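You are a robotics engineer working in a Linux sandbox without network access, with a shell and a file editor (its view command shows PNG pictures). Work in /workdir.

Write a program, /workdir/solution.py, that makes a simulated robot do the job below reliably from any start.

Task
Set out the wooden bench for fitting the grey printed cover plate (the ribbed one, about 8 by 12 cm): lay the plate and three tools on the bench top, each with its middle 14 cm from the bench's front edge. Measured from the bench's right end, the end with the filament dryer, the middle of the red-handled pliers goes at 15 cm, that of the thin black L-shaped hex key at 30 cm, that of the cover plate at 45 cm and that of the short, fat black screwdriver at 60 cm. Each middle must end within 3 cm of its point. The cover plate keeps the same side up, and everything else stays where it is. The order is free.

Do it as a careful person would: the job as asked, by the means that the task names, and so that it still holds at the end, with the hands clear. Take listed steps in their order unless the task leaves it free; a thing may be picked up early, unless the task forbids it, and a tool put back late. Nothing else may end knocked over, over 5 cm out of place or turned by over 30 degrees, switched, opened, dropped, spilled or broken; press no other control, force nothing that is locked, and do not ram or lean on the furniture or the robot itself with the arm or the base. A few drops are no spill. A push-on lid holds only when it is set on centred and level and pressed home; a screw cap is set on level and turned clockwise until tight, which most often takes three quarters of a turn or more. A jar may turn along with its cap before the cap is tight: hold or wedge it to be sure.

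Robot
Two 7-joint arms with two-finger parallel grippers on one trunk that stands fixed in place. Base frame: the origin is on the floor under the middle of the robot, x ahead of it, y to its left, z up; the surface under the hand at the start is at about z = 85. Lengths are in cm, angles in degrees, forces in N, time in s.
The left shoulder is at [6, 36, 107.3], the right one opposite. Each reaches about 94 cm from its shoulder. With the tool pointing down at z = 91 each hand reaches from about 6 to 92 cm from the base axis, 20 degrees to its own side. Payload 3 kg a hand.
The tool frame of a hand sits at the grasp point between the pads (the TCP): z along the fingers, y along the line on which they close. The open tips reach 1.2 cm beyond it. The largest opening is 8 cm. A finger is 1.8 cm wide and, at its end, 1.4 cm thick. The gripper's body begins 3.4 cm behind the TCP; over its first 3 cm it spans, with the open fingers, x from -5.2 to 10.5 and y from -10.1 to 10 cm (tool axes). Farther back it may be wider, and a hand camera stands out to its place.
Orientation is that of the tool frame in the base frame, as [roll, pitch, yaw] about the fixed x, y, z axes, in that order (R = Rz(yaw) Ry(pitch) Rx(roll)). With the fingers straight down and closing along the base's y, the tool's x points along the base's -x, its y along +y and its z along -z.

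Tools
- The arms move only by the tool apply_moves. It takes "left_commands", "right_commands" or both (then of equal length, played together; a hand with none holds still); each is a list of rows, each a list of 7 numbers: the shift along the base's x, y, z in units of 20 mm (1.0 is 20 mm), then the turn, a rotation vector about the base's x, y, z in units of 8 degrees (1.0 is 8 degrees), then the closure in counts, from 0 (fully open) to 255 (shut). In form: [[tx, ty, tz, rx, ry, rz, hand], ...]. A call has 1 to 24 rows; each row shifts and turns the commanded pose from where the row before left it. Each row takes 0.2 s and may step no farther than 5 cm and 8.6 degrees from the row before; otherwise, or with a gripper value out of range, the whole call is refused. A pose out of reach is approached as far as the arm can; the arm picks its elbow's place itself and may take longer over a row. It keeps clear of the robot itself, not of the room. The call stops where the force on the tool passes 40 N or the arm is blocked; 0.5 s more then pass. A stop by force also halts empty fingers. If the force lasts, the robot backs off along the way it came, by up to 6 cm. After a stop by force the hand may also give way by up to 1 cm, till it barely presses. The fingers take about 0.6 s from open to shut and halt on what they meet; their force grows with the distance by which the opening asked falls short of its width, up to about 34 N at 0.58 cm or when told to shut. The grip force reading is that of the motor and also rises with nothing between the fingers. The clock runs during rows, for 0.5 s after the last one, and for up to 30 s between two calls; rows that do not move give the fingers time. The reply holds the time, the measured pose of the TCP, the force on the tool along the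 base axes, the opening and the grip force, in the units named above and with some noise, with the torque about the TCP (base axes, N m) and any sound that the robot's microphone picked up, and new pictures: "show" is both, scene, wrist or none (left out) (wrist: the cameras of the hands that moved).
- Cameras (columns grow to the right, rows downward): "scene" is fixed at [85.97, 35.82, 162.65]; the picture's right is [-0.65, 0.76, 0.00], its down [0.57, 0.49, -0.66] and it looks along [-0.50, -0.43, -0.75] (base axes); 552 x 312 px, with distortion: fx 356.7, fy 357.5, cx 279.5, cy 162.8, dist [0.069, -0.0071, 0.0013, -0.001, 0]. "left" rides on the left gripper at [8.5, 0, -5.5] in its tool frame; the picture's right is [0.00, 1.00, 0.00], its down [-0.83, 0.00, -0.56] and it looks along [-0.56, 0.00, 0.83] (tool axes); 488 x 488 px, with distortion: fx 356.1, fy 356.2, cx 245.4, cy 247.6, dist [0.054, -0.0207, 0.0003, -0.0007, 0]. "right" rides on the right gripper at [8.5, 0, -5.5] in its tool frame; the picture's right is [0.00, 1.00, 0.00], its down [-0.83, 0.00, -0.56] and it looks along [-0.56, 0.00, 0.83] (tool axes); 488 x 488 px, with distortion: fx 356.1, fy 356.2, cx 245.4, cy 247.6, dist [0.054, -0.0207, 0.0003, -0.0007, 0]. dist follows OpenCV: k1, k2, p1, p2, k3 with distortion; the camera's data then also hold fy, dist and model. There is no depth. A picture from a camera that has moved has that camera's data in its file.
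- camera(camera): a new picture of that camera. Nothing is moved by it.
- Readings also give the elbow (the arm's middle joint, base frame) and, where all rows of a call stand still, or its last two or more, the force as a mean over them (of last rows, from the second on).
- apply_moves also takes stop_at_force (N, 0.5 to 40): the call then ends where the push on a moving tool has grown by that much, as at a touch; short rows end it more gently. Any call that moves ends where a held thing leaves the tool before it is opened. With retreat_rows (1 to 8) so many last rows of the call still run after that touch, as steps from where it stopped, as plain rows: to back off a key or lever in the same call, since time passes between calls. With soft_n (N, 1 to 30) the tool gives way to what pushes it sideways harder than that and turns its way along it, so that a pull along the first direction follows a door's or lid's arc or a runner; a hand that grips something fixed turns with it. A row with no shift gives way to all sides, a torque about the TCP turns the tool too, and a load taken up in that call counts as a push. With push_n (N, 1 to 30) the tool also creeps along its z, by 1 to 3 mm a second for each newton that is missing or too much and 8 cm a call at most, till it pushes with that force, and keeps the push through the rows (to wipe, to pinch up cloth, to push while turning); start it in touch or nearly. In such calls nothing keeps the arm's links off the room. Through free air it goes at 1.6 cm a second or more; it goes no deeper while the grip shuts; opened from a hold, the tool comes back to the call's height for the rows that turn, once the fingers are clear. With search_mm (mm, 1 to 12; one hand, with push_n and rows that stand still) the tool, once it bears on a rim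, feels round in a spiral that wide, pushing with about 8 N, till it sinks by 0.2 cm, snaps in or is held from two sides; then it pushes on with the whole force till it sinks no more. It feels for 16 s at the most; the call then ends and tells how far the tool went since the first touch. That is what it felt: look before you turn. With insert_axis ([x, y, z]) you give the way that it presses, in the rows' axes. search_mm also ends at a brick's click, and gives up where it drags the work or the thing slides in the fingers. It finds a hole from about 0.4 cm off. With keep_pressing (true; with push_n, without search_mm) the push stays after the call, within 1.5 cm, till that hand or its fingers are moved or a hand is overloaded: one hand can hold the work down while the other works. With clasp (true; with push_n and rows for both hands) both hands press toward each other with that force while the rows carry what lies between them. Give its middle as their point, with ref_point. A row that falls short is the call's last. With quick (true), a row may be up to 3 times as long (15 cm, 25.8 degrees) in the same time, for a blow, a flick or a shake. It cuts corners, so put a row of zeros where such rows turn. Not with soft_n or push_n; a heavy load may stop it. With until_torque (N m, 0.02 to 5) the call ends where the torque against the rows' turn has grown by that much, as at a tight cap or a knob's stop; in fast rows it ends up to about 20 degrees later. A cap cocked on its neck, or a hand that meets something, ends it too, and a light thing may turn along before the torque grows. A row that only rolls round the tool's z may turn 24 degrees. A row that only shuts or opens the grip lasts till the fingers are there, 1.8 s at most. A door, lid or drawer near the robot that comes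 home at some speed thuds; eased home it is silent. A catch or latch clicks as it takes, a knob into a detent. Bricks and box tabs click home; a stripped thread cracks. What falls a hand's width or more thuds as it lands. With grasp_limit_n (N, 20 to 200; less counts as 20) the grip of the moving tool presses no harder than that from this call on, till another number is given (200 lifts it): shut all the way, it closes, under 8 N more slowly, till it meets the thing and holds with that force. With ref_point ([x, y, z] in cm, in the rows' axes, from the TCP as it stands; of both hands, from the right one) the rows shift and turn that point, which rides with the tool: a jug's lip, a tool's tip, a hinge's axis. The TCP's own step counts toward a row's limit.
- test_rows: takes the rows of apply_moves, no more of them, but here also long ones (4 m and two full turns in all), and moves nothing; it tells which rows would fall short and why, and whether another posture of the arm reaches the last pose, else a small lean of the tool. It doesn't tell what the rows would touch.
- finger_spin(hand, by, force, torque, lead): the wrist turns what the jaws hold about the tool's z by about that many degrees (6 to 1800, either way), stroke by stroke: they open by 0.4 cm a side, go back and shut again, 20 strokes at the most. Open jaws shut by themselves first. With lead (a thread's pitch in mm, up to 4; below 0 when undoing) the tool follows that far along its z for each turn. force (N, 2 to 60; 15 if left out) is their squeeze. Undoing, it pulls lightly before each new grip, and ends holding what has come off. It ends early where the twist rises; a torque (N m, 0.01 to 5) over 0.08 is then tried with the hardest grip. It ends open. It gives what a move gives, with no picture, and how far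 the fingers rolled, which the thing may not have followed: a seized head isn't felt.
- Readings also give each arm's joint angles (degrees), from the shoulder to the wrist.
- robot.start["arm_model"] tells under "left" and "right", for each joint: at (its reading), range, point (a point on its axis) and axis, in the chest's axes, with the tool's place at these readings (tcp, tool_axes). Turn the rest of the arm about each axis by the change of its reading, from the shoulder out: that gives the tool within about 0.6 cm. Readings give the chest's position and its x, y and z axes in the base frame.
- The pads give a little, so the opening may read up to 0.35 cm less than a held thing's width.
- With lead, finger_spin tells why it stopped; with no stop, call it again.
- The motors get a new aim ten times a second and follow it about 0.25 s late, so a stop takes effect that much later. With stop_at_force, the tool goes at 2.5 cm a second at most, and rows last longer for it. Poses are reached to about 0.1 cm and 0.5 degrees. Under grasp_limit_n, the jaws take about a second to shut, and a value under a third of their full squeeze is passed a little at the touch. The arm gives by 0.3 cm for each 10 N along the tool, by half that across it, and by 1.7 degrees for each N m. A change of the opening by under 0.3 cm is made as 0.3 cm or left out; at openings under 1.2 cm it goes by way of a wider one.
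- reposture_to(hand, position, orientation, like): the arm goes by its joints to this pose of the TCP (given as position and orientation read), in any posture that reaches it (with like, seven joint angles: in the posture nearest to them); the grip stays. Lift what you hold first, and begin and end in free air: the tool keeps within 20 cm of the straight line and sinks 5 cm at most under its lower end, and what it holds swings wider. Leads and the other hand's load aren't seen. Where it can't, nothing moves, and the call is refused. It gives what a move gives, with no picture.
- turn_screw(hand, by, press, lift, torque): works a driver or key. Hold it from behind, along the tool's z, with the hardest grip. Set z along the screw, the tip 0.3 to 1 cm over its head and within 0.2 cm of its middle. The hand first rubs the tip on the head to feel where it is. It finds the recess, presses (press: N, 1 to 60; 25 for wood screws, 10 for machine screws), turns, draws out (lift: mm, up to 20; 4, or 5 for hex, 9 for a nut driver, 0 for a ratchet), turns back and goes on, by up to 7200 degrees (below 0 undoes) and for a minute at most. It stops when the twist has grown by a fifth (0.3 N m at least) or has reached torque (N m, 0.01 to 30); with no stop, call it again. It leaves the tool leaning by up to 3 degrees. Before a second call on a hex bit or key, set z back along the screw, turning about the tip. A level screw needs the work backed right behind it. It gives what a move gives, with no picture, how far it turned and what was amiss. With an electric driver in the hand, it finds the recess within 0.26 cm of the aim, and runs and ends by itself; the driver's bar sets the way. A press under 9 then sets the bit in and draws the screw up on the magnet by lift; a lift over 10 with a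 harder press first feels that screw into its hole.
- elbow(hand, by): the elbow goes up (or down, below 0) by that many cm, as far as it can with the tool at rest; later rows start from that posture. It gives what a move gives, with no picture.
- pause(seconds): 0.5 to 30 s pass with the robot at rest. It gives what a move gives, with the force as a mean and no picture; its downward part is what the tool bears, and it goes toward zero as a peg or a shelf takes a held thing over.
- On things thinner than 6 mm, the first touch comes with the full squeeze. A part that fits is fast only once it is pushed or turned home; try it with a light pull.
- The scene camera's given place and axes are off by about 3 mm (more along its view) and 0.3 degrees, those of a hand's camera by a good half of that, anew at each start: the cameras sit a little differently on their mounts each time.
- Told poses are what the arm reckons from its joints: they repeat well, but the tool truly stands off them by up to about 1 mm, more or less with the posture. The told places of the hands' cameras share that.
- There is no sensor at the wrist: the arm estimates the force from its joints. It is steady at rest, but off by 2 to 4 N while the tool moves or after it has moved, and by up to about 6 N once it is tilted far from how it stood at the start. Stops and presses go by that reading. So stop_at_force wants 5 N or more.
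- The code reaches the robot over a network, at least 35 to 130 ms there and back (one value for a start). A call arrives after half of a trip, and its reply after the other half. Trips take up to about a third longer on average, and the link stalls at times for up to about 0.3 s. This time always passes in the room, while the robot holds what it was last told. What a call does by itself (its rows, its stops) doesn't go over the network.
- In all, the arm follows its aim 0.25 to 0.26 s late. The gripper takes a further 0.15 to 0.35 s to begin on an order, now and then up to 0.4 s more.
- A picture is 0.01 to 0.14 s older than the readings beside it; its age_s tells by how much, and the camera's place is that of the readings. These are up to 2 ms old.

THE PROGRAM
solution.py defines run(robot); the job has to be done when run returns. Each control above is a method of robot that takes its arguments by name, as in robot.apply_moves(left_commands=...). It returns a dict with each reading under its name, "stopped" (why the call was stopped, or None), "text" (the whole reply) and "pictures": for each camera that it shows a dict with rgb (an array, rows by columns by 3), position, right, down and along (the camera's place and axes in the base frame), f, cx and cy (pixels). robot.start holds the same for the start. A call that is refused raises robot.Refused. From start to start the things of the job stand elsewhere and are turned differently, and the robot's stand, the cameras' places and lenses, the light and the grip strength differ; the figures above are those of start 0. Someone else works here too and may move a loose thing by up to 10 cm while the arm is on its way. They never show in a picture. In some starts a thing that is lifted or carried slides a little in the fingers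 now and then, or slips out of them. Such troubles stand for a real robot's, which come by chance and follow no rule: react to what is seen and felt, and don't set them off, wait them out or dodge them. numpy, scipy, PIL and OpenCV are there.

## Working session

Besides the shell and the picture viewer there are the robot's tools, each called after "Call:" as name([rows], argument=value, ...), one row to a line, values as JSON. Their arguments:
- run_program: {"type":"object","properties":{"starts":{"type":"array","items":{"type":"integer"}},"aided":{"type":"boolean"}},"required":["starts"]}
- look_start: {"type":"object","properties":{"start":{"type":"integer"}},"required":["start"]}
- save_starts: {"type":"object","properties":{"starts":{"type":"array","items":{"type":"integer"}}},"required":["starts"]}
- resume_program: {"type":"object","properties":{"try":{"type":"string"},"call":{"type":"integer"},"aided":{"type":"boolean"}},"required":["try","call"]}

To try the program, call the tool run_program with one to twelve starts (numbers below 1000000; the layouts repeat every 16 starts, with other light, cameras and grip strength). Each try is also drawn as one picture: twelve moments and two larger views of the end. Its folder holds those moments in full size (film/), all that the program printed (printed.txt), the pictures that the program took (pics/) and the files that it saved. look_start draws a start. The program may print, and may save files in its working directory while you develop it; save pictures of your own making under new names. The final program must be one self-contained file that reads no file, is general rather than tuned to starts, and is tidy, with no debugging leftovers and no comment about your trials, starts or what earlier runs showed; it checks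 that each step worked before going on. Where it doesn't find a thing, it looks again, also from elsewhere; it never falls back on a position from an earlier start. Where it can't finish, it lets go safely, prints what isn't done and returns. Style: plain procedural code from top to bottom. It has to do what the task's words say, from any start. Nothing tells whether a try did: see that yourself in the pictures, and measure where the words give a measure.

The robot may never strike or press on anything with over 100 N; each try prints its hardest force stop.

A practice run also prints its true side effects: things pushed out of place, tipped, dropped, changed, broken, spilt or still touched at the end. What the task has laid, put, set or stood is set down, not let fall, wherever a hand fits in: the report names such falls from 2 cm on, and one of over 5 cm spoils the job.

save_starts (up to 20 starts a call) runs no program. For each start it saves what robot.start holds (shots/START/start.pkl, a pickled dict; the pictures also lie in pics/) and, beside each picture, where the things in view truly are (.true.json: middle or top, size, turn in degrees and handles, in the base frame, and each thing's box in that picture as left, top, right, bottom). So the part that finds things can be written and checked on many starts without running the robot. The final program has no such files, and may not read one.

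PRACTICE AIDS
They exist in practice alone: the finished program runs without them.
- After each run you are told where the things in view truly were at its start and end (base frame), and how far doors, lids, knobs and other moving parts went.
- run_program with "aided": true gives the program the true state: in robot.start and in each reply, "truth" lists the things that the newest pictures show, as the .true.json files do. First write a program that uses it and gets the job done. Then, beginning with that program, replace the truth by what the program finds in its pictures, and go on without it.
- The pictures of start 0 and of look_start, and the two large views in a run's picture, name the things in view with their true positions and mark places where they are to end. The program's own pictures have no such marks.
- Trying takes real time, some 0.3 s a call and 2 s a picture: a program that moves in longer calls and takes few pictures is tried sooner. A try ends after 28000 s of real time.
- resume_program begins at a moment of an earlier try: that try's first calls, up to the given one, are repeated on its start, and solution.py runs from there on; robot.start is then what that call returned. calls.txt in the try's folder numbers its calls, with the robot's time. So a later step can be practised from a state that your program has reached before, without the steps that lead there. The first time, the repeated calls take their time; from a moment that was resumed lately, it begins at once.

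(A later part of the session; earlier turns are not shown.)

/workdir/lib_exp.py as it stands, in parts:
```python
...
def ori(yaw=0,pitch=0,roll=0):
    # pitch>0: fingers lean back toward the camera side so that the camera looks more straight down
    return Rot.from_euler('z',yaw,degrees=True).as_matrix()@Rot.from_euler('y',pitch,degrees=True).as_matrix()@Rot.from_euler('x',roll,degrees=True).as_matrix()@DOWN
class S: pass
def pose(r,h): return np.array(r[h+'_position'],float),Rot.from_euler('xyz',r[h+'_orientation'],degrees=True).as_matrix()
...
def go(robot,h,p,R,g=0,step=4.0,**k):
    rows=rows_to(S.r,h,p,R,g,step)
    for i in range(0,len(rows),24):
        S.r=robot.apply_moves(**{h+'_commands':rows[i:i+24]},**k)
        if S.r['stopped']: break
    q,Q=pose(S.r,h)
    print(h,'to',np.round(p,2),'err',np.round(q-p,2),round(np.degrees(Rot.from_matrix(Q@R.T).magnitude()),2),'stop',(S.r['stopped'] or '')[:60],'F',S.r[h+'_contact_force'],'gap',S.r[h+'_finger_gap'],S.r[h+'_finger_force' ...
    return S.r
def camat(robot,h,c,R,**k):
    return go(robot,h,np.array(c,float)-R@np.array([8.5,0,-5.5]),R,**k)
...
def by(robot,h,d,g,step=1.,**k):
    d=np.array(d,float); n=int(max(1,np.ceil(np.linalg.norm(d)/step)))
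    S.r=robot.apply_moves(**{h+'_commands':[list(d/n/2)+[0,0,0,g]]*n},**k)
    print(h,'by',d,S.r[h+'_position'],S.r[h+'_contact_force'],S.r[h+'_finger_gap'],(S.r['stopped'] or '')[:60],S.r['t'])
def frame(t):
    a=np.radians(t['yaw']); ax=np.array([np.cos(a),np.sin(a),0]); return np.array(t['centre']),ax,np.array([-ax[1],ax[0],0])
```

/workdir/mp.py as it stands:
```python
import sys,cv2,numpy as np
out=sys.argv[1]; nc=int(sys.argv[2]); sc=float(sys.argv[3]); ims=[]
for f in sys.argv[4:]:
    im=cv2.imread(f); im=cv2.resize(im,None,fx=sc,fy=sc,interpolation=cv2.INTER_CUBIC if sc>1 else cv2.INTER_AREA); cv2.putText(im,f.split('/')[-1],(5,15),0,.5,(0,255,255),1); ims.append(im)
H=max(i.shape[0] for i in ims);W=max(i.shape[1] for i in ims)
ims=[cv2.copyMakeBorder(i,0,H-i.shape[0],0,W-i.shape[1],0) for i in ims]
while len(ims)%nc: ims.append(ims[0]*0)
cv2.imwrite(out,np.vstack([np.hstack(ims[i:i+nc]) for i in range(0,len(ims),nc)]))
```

View /workdir/viz/p3.png

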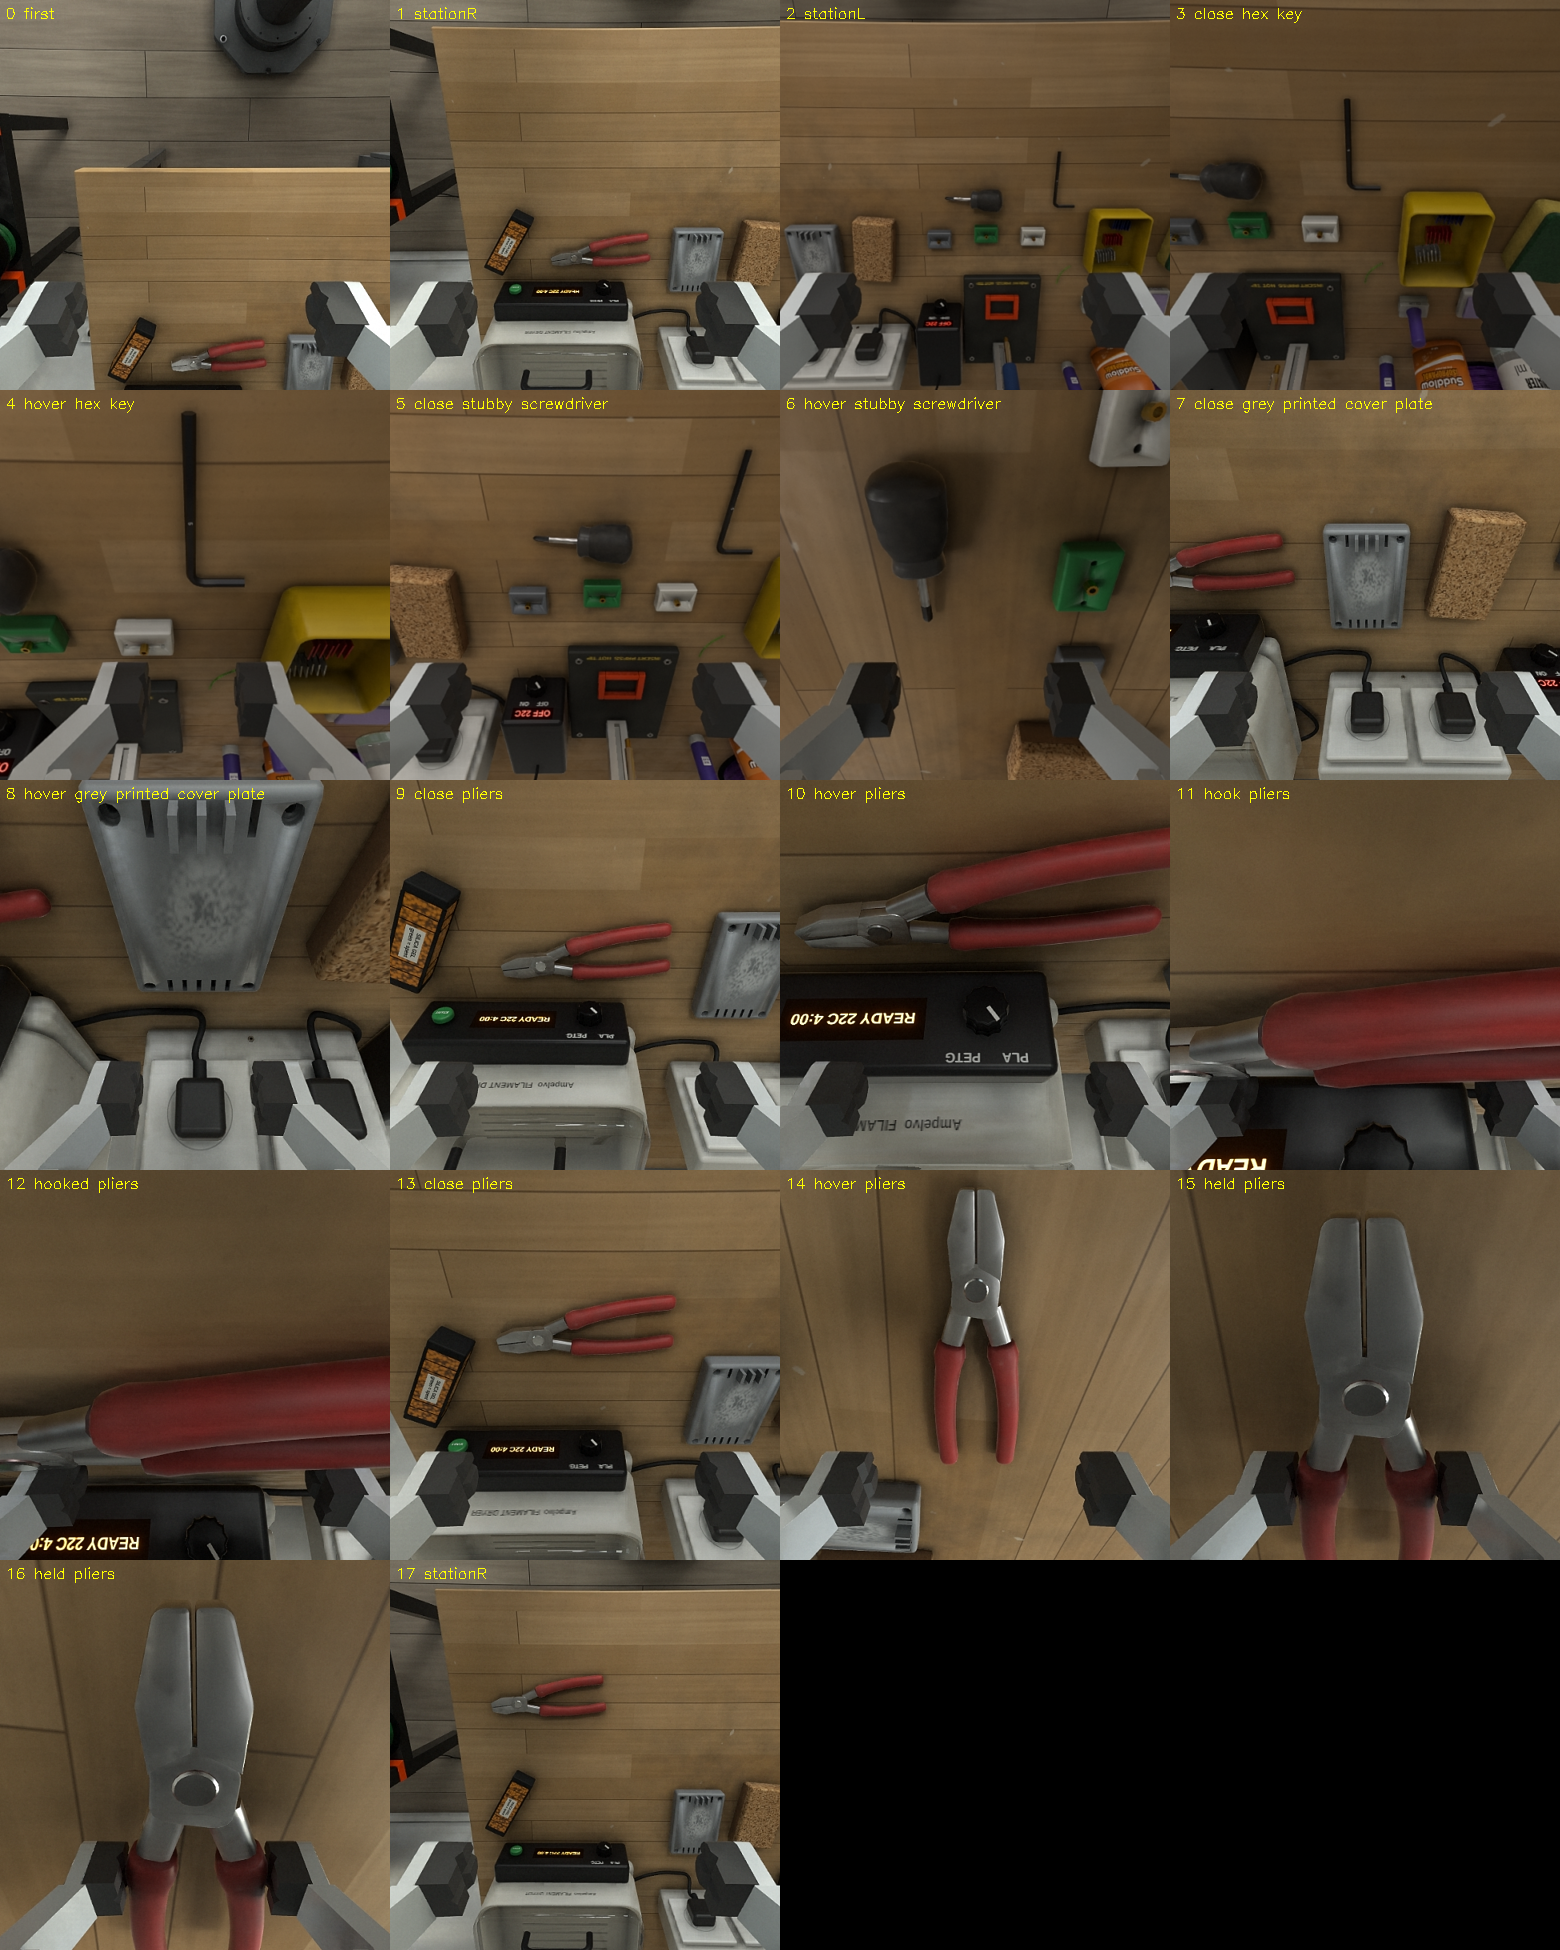

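View /workdir/viz/p5.png

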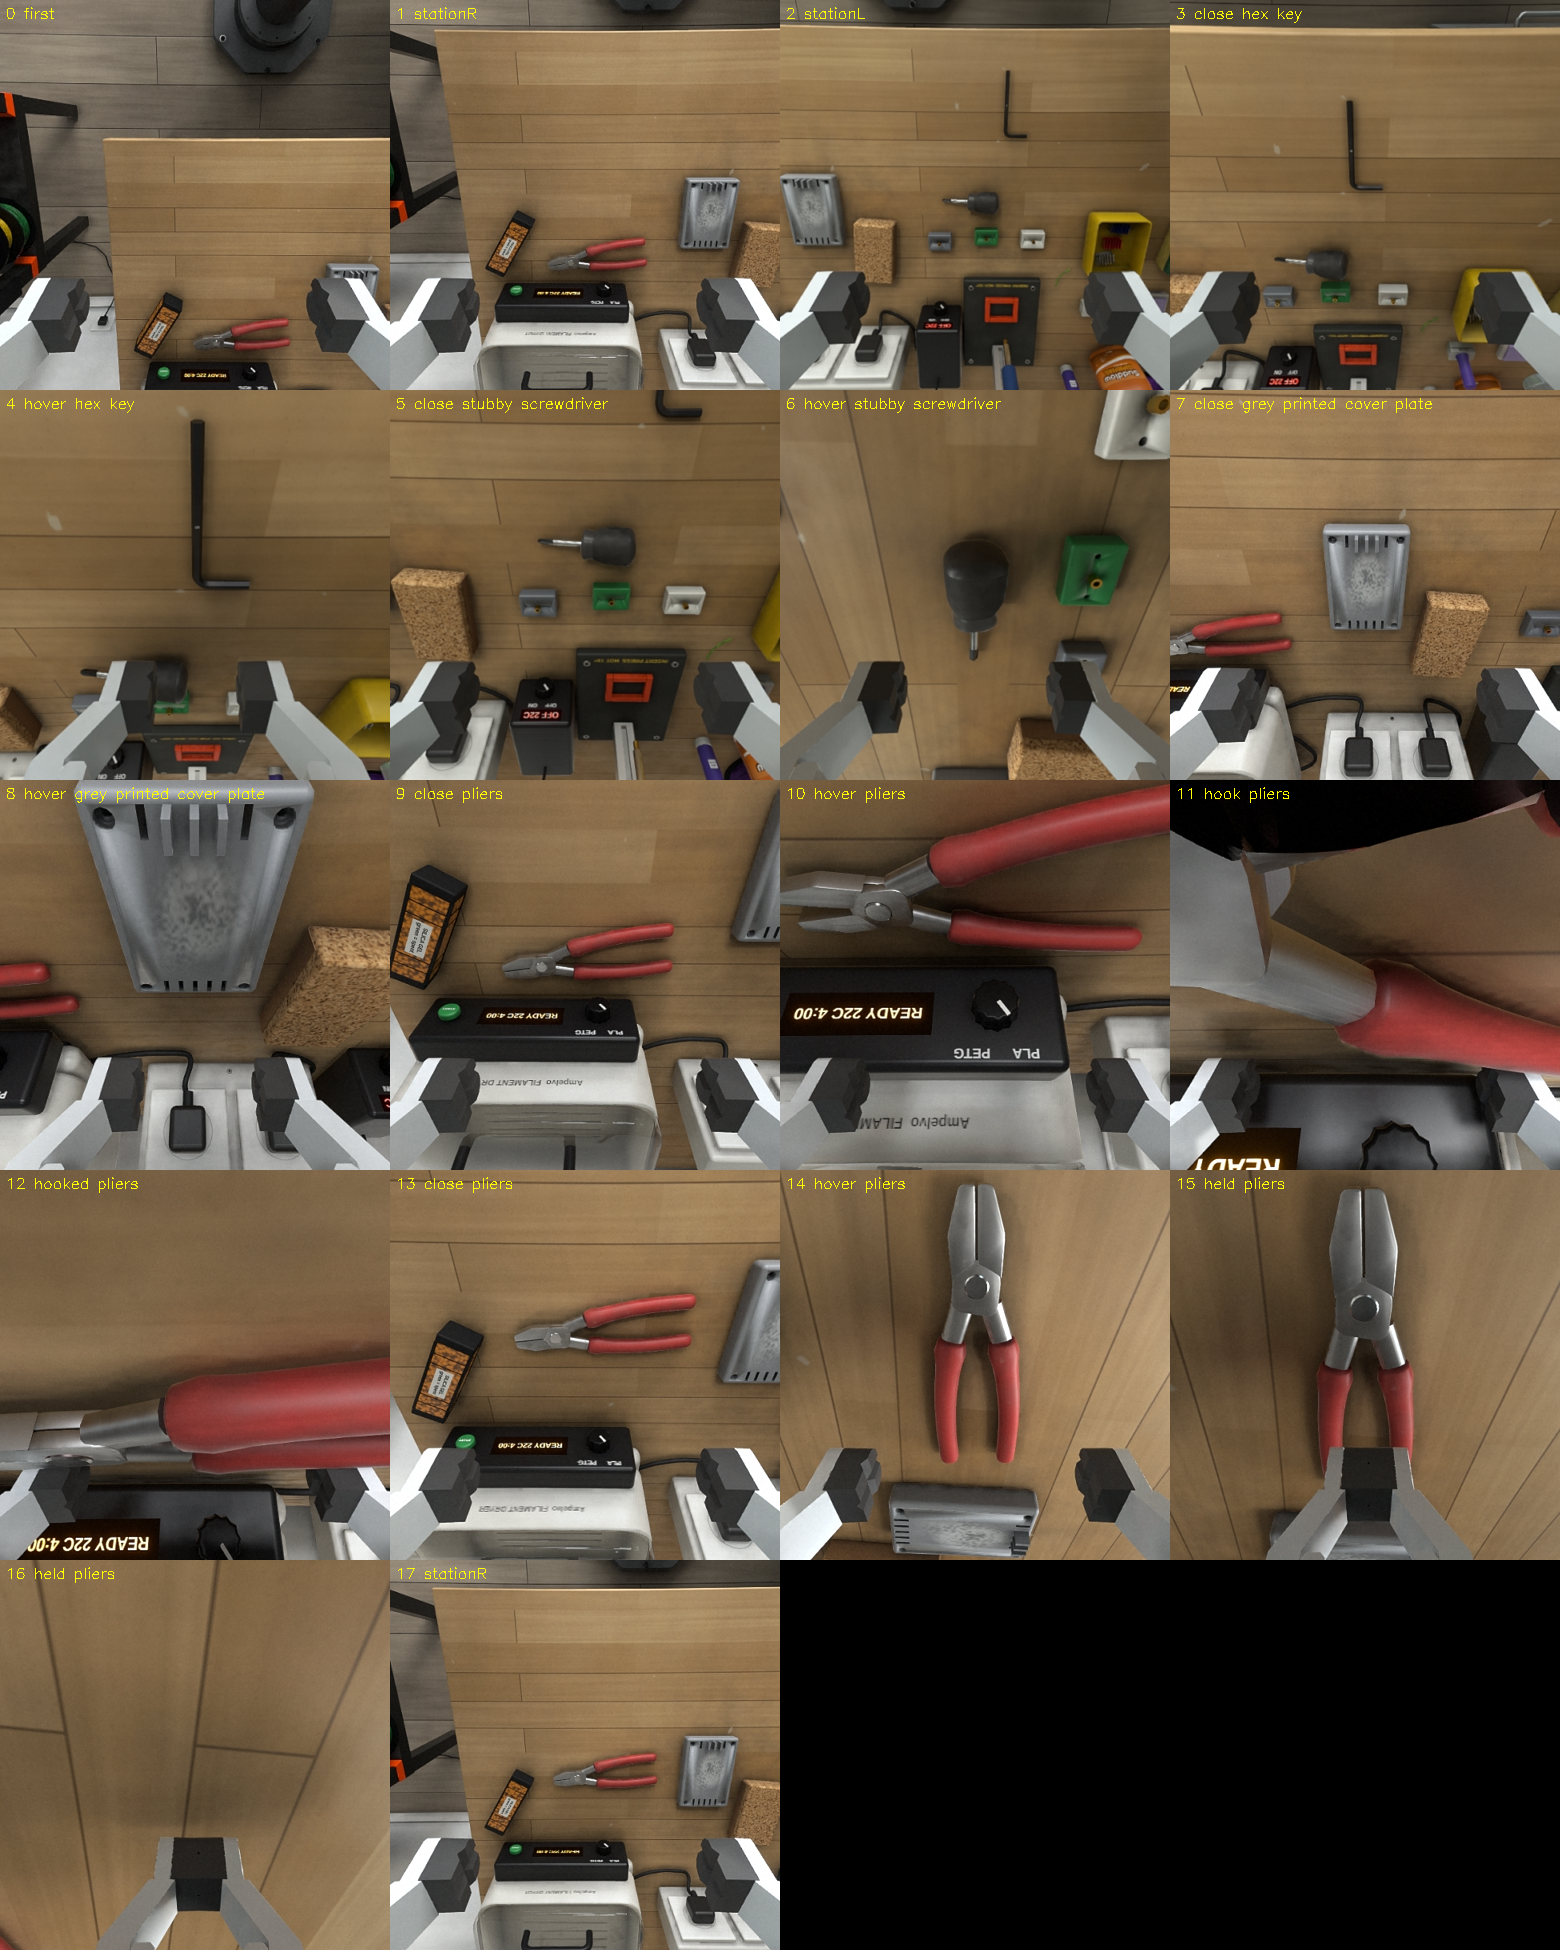

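```bash
cd /workdir; python mp.py viz/rights.png 6 0.6 $(for s in $(seq 0 15); do echo shots/$s/pics/000_right.png; done)
```

```text
(no output)
```

View /workdir/viz/rights.png

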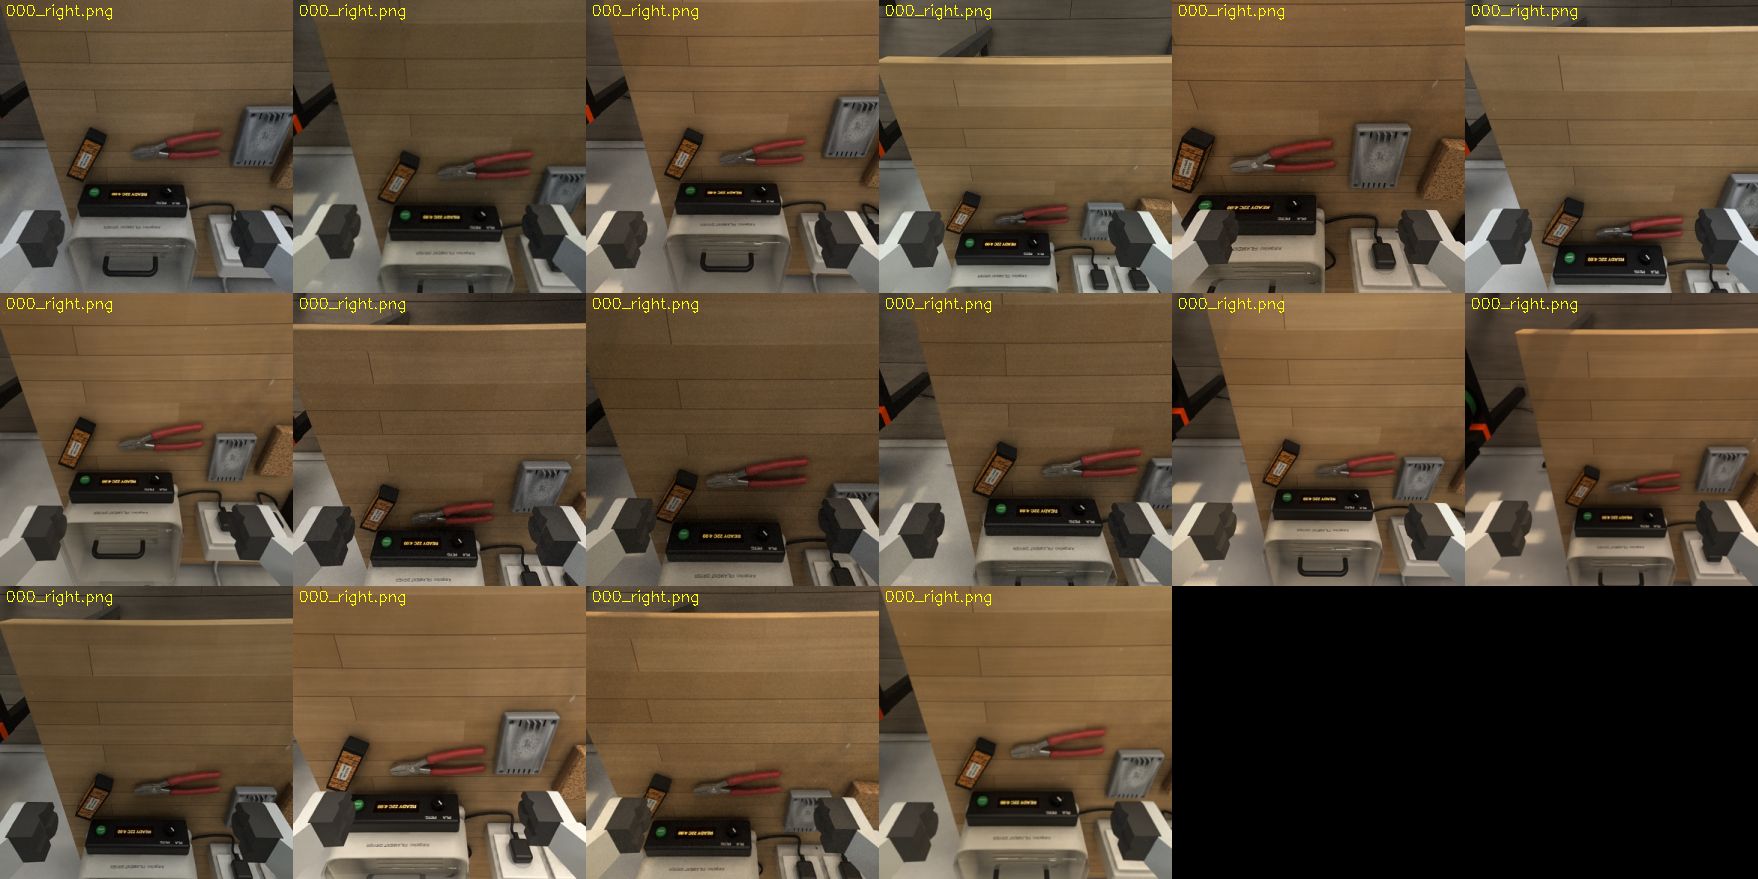

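```bash
cd /workdir; cp lib_exp.py solution.py; cat >> solution.py <<'EOF'
def run(robot):
    S.r=robot.start; P=[]
    T={t['name']:t for t in robot.start['truth']}
    def snap(h,name):
        r=robot.camera(camera=h); P.append((name,r['pictures'][h],dict(pose=pose(S.r,h),gap=S.r[h+'_finger_gap'],truth=r['truth'],corner=corner)))
        T.update({t['name']:t for t in r['truth']})
    g=T['green printed block']['centre']; corner=np.array([g[0]-31.5,g[1]-69,85])
    B=lambda u,v,z: corner+[u,v,z]
    p,_=pose(S.r,'right')
    camat(robot,'right',[p[0]-8,-33,130],ori(0,20)); snap('right','first')
    camat(robot,'right',B(10,22,45),ori(0,15)); snap('right','stationR')
    camat(robot,'left',B(10,67,45),ori(0,15)); snap('left','stationL')
    go(robot,'right',[38,corner[1]+15,125],ori())
    for N in ('hex key','stubby screwdriver'):
        h='left'; c,ax,lat=frame(T[N])
        camat(robot,h,[c[0]-15,c[1],111],ori()); snap(h,'close '+N)
        c,ax,lat=frame(T[N])
        if N=='hex key': q=c-lat*1.55+ax; R=ori(T[N]['yaw']); gg=160
        else: q=c-ax*2.5; R=ori(T[N]['yaw']); gg=90
        go(robot,h,[q[0],q[1],95],R,gg); snap(h,'hover '+N)
        go(robot,h,[q[0],q[1],91],R,gg); snap(h,'low '+N)
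        by(robot,h,[0,0,12],0,step=4)
    go(robot,'left',[38,corner[1]+80,125],ori())
    h='right'; N='grey printed cover plate'; c,ax,lat=frame(T[N])
    camat(robot,h,[c[0]-16,c[1],111],ori()); snap(h,'close '+N)
    c,ax,lat=frame(T[N])
    go(robot,h,[c[0]-2,c[1],97],ori(T[N]['yaw'],-18),130); snap(h,'hover '+N)
    by(robot,h,[-8,0,8],0,step=4)
    N='pliers'; c,ax,lat=frame(T[N])
    camat(robot,h,[c[0]-15,c[1],111],ori()); snap(h,'close '+N)
    c,ax,lat=frame(T[N])
    a=c+ax*4.7+lat*(.67+1.25); b=c-ax*4.6+lat*(.67+2.7)
    d=(a-b)/np.linalg.norm(a-b); n=np.array([-d[1],d[0],0]); R=ori(np.degrees(np.arctan2(n[1],n[0])),-28)
    q=(a+b)/2+n*.75
    go(robot,h,[q[0]-5,q[1],96],R,0); snap(h,'hover '+N)
    by(robot,h,[-8,0,8],0,step=4)
    c,ax,lat=frame(T[N])
    camat(robot,h,[c[0]-15,c[1],111],ori()); snap(h,'close '+N)
    pickle.dump(P,open('P.pkl','wb'))
EOF
```

```text
(no output)
```

Call:
run_program(starts=[1,2,8,10,11,20,22,29], aided=true)

```text
start 1: the program ran to its end; ended at 36 s after 34 calls; force stops 0; side effects: none; picture: runs/008_start1/film.png
truly, at the start (base frame, cm): pliers middle [74.4, -25.0, 85.8], turned -82.0 degrees; finishing bench top top [73.0, 41.0, 85.0], turned -90.0 degrees; grey printed cover plate middle [80.9, -9.2, 86.0], turned 0.0 degrees; stubby screwdriver middle [66.0, 19.1, 86.6], turned -90.0 degrees; hex key middle [62.2, 33.7, 85.2], turned 0.0 degrees; orange desiccant cartridge middle [77.0, -41.0, 86.5], turned -30.0 degrees; dryer start key middle [84.6, -40.0, 88.8], slid to -0.0 (shut 0.0, open 0.3); dryer dial middle [84.4, -25.0, 88.7], turned to -35.0 degrees (shut -35.0, open 35.0); brass insert of the green block middle [76.5, 20.0, 86.6], slid to 0.0 (shut 0.0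, open 0.6); green printed block middle [76.5, 20.0, 85.7], turned -90.0 degrees; brass insert of the grey block middle [77.5, 12.0, 86.6], slid to 0.0 (shut 0.0, open 0.6); brass insert of the white block middle [77.0, 28.0, 86.6], slid to 0.0 (shut 0.0, open 0.6); grey printed block middle [77.5, 12.0, 85.7], turned -90.0 degrees; white printed block middle [77.0, 28.0, 85.7], turned -90.0 degrees; sanding block middle [79.0, 1.0, 86.5], turned -5.0 degrees; support scrap middle [74.5, 42.3, 86.0], turned -97.0 degrees
truly, at the end (base frame, cm): pliers middle [74.4, -25.0, 85.8], turned -82.0 degrees; finishing bench top top [73.0, 41.0, 85.0], turned -90.0 degrees; grey printed cover plate middle [80.9, -9.2, 86.0], turned 0.0 degrees; stubby screwdriver middle [66.0, 19.1, 86.6], turned -90.0 degrees; hex key middle [57.4, 35.7, 85.2], turned -2.0 degrees; dryer dial middle [84.4, -25.0, 88.7], turned to -35.0 degrees (shut -35.0, open 35.0); orange desiccant cartridge middle [77.0, -41.0, 86.5], turned -30.0 degrees; dryer start key middle [84.6, -40.0, 88.8], slid to -0.0 (shut 0.0, open 0.3); filament dryer plug middle [94.7, -9.0, 92.5], turned -90.0 degrees; sanding block middle [79.0, 1.0, 86.5], turned -5.0 degrees; dryer lid middle [100.6, -32.1, 98.2], turned to -0.0 degrees (shut 0.0, open 100.0); filament dryer middle [99.3, -32.1, 90.7], turned -90.0 degrees; filament dryer cord middle [98.2, -16.9, 85.8]; insert press plug middle [94.7, 0.5, 92.5], turned -90.0 degrees; brass insert of the grey block middle [77.5, 12.0, 86.6], slid to 0.0 (shut 0.0, open 0.6); grey printed block middle [77.5, 12.0, 85.7], turned -90.0 degrees
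truly, parts that move: dryer start key slides from 0 (shut) to 3 (open) mm: -0 at the start, -0 to -0 on the way, -0 at the end; dryer dial turns from -35 (shut) to 35 (open) degrees: -35 at the start, -35 to -35 on the way, -35 at the end; brass insert of the green block slides from 0 (shut) to 6 (open) mm: 0 at the start, 0 to 0 on the way, 0 at the end; brass insert of the grey block slides from 0 (shut) to 6 (open) mm: 0 at the start, 0 to 0 on the way, 0 at the end; brass insert of the white block slides from 0 (shut) to 6 (open) mm: 0 at the start, 0 to 0 on the way, 0 at the end; insert press handle slides from 0 (shut) to 60 (open) mm: -0 at the start, -0 to -0 on the way, -0 at the end; insert press switch turns from -35 (shut) to 35 (open) degrees: -35 at the start, -35 to -35 on the way, -35 at the end; dryer lid turns from 0 (shut) to 100 (open) degrees: -0 at the start, -0 to -0 on the way, -0 at the end
right to [ 55.93 -33.   121.92] err [-0.04  0.01 -0.05] 0.32 stop  F [2.4, 1.0, -0.6] gap 8.0 0.2 t 1.2
right to [ 61.79 -27.   122.49] err [0.   0.03 0.11] 0.54 stop  F [-0.8, -0.1, -1.9] gap 8.0 0.1 t 2.5
left to [ 61.79  18.   122.49] err [0.02 0.07 0.02] 0.22 stop  F [-0.3, -1.7, -1.1] gap 8.0 0.0 t 4.5
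right to [ 38. -34. 125.] err [0.2  0.04 0.  ] 0.33 stop  F [-0.1, 0.7, 0.2] gap 8.0 0.0 t 7.3
left to [ 55.7  33.7 105.5] err [ 0.07 -0.01 -0.04] 0.24 stop  F [0.6, -3.4, -0.9] gap 8.0 0.1 t 9.8
left to [63.2  32.15 95.  ] err [ 0.01 -0.08  0.02] 0.28 stop  F [0.6, -1.7, 0.7] gap 2.98 0.1 t 11.3
left to [63.2  32.15 91.  ] err [0.   0.07 0.  ] 0.22 stop  F [0.4, -2.9, 0.1] gap 2.98 0.0 t 12.4
left by [ 0.  0. 12.] [63.21, 32.26, 103.07] [0.6, 0.4, -0.2] 7.98  13.8
left to [ 59.5  19.1 105.5] err [-0.01 -0.08 -0.05] 0.3 stop  F [-0.9, -1.8, 0.6] gap 7.98 0.0 t 15.2
left to [66.  21.6 95. ] err [ 0.01  0.06 -0.02] 0.55 stop  F [-1.1, -0.9, 0.4] gap 5.17 0.2 t 18.3
left to [66.  21.6 91. ] err [0.03 0.03 0.08] 0.32 stop  F [0.6, -1.1, 0.3] gap 5.17 0.2 t 19.1
left by [ 0.  0. 12.] [65.97, 21.64, 103.09] [-0.2, -2.3, -1.5] 7.98  20.4
left to [ 38.  31. 125.] err [-0.02 -0.02 -0.06] 0.2 stop  F [1.0, -1.6, 0.6] gap 7.98 0.0 t 23.4
right to [ 73.4  -9.2 105.5] err [-0.04 -0.01  0.05] 0.22 stop  F [-0.7, -0.2, -0.5] gap 8.0 0.1 t 26.4
right to [78.9 -9.2 97. ] err [ 0.01 -0.06 -0.04] 0.0 stop  F [0.6, 0.5, -1.1] gap 3.95 0.2 t 28.2
right by [-8.  0.  8.] [70.93, -9.23, 104.88] [1.0, -1.9, -0.5] 7.96  30.2
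right to [ 67.9 -25.  105.5] err [-0.09  0.05  0.06] 0.45 stop  F [2.1, 1.9, -1.1] gap 7.96 0.0 t 31.8
right to [ 72.78 -24.69  96.  ] err [ 0.04 -0.06  0.05] 0.46 stop  F [-0.5, -2.2, -1.9] gap 7.96 0.1 t 33.2
right by [-8.  0.  8.] [64.74, -24.76, 103.96] [2.0, -0.8, -3.3] 7.96  34.7
right to [ 67.9 -25.  105.5] err [0.04 0.08 0.09] 0.3 stop  F [-1.0, -2.5, -1.0] gap 7.96 0.0 t 36.1

start 2: the program ran to its end; ended at 37 s after 34 calls; force stops 0; side effects: none; picture: runs/008_start2/film.png
truly, at the start (base frame, cm): pliers middle [76.8, -20.2, 85.8], turned -82.0 degrees; finishing bench top top [73.0, 46.0, 85.0], turned -90.0 degrees; grey printed cover plate middle [71.3, -3.8, 86.0], turned 0.0 degrees; stubby screwdriver middle [69.1, 10.9, 86.6], turned -90.0 degrees; hex key middle [53.1, 28.0, 85.2], turned 0.0 degrees; orange desiccant cartridge middle [77.0, -36.0, 86.5], turned -30.0 degrees; dryer dial middle [84.4, -20.0, 88.7], turned to -35.0 degrees (shut -35.0, open 35.0); dryer start key middle [84.6, -35.0, 88.8], slid to -0.0 (shut 0.0, open 0.3); brass insert of the green block middle [76.5, 25.0, 86.6], slid to 0.0 (shut 0.0, open 0.6); green printed block middle [76.5, 25.0, 85.7], turned -90.0 degrees; brass insert of the grey block middle [77.5, 17.0, 86.6], slid to 0.0 (shut 0.0, open 0.6); grey printed block middle [77.5, 17.0, 85.7], turned -90.0 degrees; brass insert of the white block middle [77.0, 33.0, 86.6], slid to 0.0 (shut 0.0, open 0.6); white printed block middle [77.0, 33.0, 85.7], turned -90.0 degrees; sanding block middle [79.0, 6.0, 86.5], turned -5.0 degrees; dryer lid middle [100.6, -27.1, 98.2], turned to -0.0 degrees (shut 0.0, open 100.0)
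truly, at the end (base frame, cm): pliers middle [76.8, -20.2, 85.8], turned -82.0 degrees; grey printed cover plate middle [71.3, -3.8, 86.0], turned 0.0 degrees; stubby screwdriver middle [69.1, 10.9, 86.6], turned -90.0 degrees; hex key middle [53.1, 28.0, 85.2], turned 0.0 degrees; dryer dial middle [84.4, -20.0, 88.7], turned to -35.0 degrees (shut -35.0, open 35.0); orange desiccant cartridge middle [77.0, -36.0, 86.5], turned -30.0 degrees; dryer start key middle [84.6, -35.0, 88.8], slid to -0.0 (shut 0.0, open 0.3); filament dryer plug middle [94.7, -4.0, 92.5], turned -90.0 degrees; dryer lid middle [100.6, -27.1, 98.2], turned to -0.0 degrees (shut 0.0, open 100.0); sanding block middle [79.0, 6.0, 86.5], turned -5.0 degrees; filament dryer middle [99.3, -27.1, 90.7], turned -90.0 degrees; filament dryer cord middle [98.2, -11.9, 85.8]; insert press plug middle [94.7, 5.5, 92.5], turned -90.0 degrees; grey printed block middle [77.5, 17.0, 85.7], turned -90.0 degrees; insert press cord middle [95.9, 8.9, 86.1]
truly, parts that move: dryer dial turns from -35 (shut) to 35 (open) degrees: -35 at the start, -35 to -35 on the way, -35 at the end; dryer start key slides from 0 (shut) to 3 (open) mm: -0 at the start, -0 to -0 on the way, -0 at the end; brass insert of the green block slides from 0 (shut) to 6 (open) mm: 0 at the start, 0 to 0 on the way, 0 at the end; brass insert of the grey block slides from 0 (shut) to 6 (open) mm: 0 at the start, 0 to 0 on the way, 0 at the end; brass insert of the white block slides from 0 (shut) to 6 (open) mm: 0 at the start, 0 to 0 on the way, 0 at the end; dryer lid turns from 0 (shut) to 100 (open) degrees: -0 at the start, -0 to -0 on the way, -0 at the end; insert press handle slides from 0 (shut) to 60 (open) mm: -0 at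 the start, -0 to -0 on the way, -0 at the end; insert press switch turns from -35 (shut) to 35 (open) degrees: -35 at the start, -35 to -35 on the way, -35 at the end
right to [ 58.11 -33.   121.92] err [-0.02  0.07  0.01] 0.44 stop  F [-0.7, 1.4, -0.5] gap 7.99 0.1 t 1.2
right to [ 61.79 -22.   122.49] err [-0.01 -0.04  0.  ] 0.66 stop  F [0.3, -1.0, -1.5] gap 7.99 0.0 t 2.6
left to [ 61.79  23.   122.49] err [0.06 0.05 0.04] 0.1 stop  F [-1.3, -1.2, 0.8] gap 7.99 0.1 t 4.3
right to [ 38. -29. 125.] err [ 0.    0.   -0.03] 0.36 stop  F [0.5, -0.8, -0.9] gap 7.99 0.0 t 6.5
left to [ 46.6  28.  105.5] err [-0.11  0.06  0.09] 0.41 stop  F [0.0, 0.1, -1.1] gap 7.99 0.1 t 8.5
left to [54.1  26.45 95.  ] err [ 0.01 -0.01 -0.07] 0.28 stop  F [-0.3, -0.4, 1.0] gap 2.99 0.1 t 10.5
left to [54.1  26.45 91.  ] err [ 0.07 -0.07  0.04] 0.3 stop  F [-0.4, -0.1, 0.6] gap 2.99 0.1 t 11.4
left by [ 0.  0. 12.] [54.07, 26.45, 103.0] [-0.9, -1.0, 0.7] 7.99  12.8
left to [ 62.6  10.9 105.5] err [ 0.08 -0.08  0.  ] 0.28 stop  F [-2.2, 0.0, -0.2] gap 7.99 0.0 t 14.4
left to [69.1 13.4 95. ] err [-0.01  0.02 -0.02] 0.17 stop  F [-1.3, -0.2, -0.2] gap 5.2 0.1 t 17.7
left to [69.1 13.4 91. ] err [-0.04 -0.03  0.08] 0.14 stop  F [-0.9, -0.8, 0.7] gap 5.2 0.0 t 18.7
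left by [ 0.  0. 12.] [69.05, 13.39, 103.06] [0.1, -1.2, -0.4] 7.99  20.0
left to [ 38.  36. 125.] err [-0.07  0.   -0.12] 0.28 stop  F [-0.9, 0.3, 0.3] gap 7.99 0.0 t 23.0
right to [ 63.8  -3.8 105.5] err [0.   0.03 0.1 ] 0.37 stop  F [-0.7, -0.1, -1.1] gap 7.99 0.1 t 26.7
right to [69.3 -3.8 97. ] err [ 0.   -0.07 -0.05] 0.32 stop  F [-0.5, 0.8, -0.8] gap 3.88 0.1 t 29.3
right by [-8.  0.  8.] [61.3, -3.86, 104.93] [0.5, 1.6, -0.4] 7.99  30.9
right to [ 70.3 -20.2 105.5] err [-0.02  0.06  0.  ] 0.46 stop  F [0.7, -0.1, -2.2] gap 7.99 0.0 t 32.8
right to [ 75.18 -19.89  96.  ] err [ 0.02 -0.03  0.1 ] 0.29 stop  F [-0.1, -1.7, -0.1] gap 7.99 0.1 t 34.4
right by [-8.  0.  8.] [67.16, -19.93, 103.94] [0.8, 0.8, -0.5] 7.99  35.7
right to [ 70.3 -20.2 105.5] err [0.07 0.   0.02] 0.17 stop  F [-0.1, -0.3, 0.0] gap 7.99 0.1 t 37.3

start 8: the program ran to its end; ended at 43 s after 34 calls; force stops 0; side effects: none; picture: runs/008_start8/film.png
truly, at the start (base frame, cm): pliers middle [76.9, -21.7, 85.8], turned -82.0 degrees; finishing bench top top [78.0, 46.0, 85.0], turned -90.0 degrees; grey printed cover plate middle [85.6, -3.9, 86.0], turned 0.0 degrees; stubby screwdriver middle [74.4, 6.6, 86.6], turned -90.0 degrees; hex key middle [70.4, 26.1, 85.2], turned 0.0 degrees; orange desiccant cartridge middle [82.0, -36.0, 86.5], turned -30.0 degrees; dryer dial middle [89.4, -20.0, 88.7], turned to -35.0 degrees (shut -35.0, open 35.0); dryer start key middle [89.6, -35.0, 88.8], slid to -0.0 (shut 0.0, open 0.3); brass insert of the green block middle [81.5, 25.0, 86.6], slid to 0.0 (shut 0.0, open 0.6); green printed block middle [81.5, 25.0, 85.7], turned -90.0 degrees; brass insert of the grey block middle [82.5, 17.0, 86.6], slid to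 0.0 (shut 0.0, open 0.6); grey printed block middle [82.5, 17.0, 85.7], turned -90.0 degrees; brass insert of the white block middle [82.0, 33.0, 86.6], slid to 0.0 (shut 0.0, open 0.6); white printed block middle [82.0, 33.0, 85.7], turned -90.0 degrees; sanding block middle [84.0, 6.0, 86.5], turned -5.0 degrees
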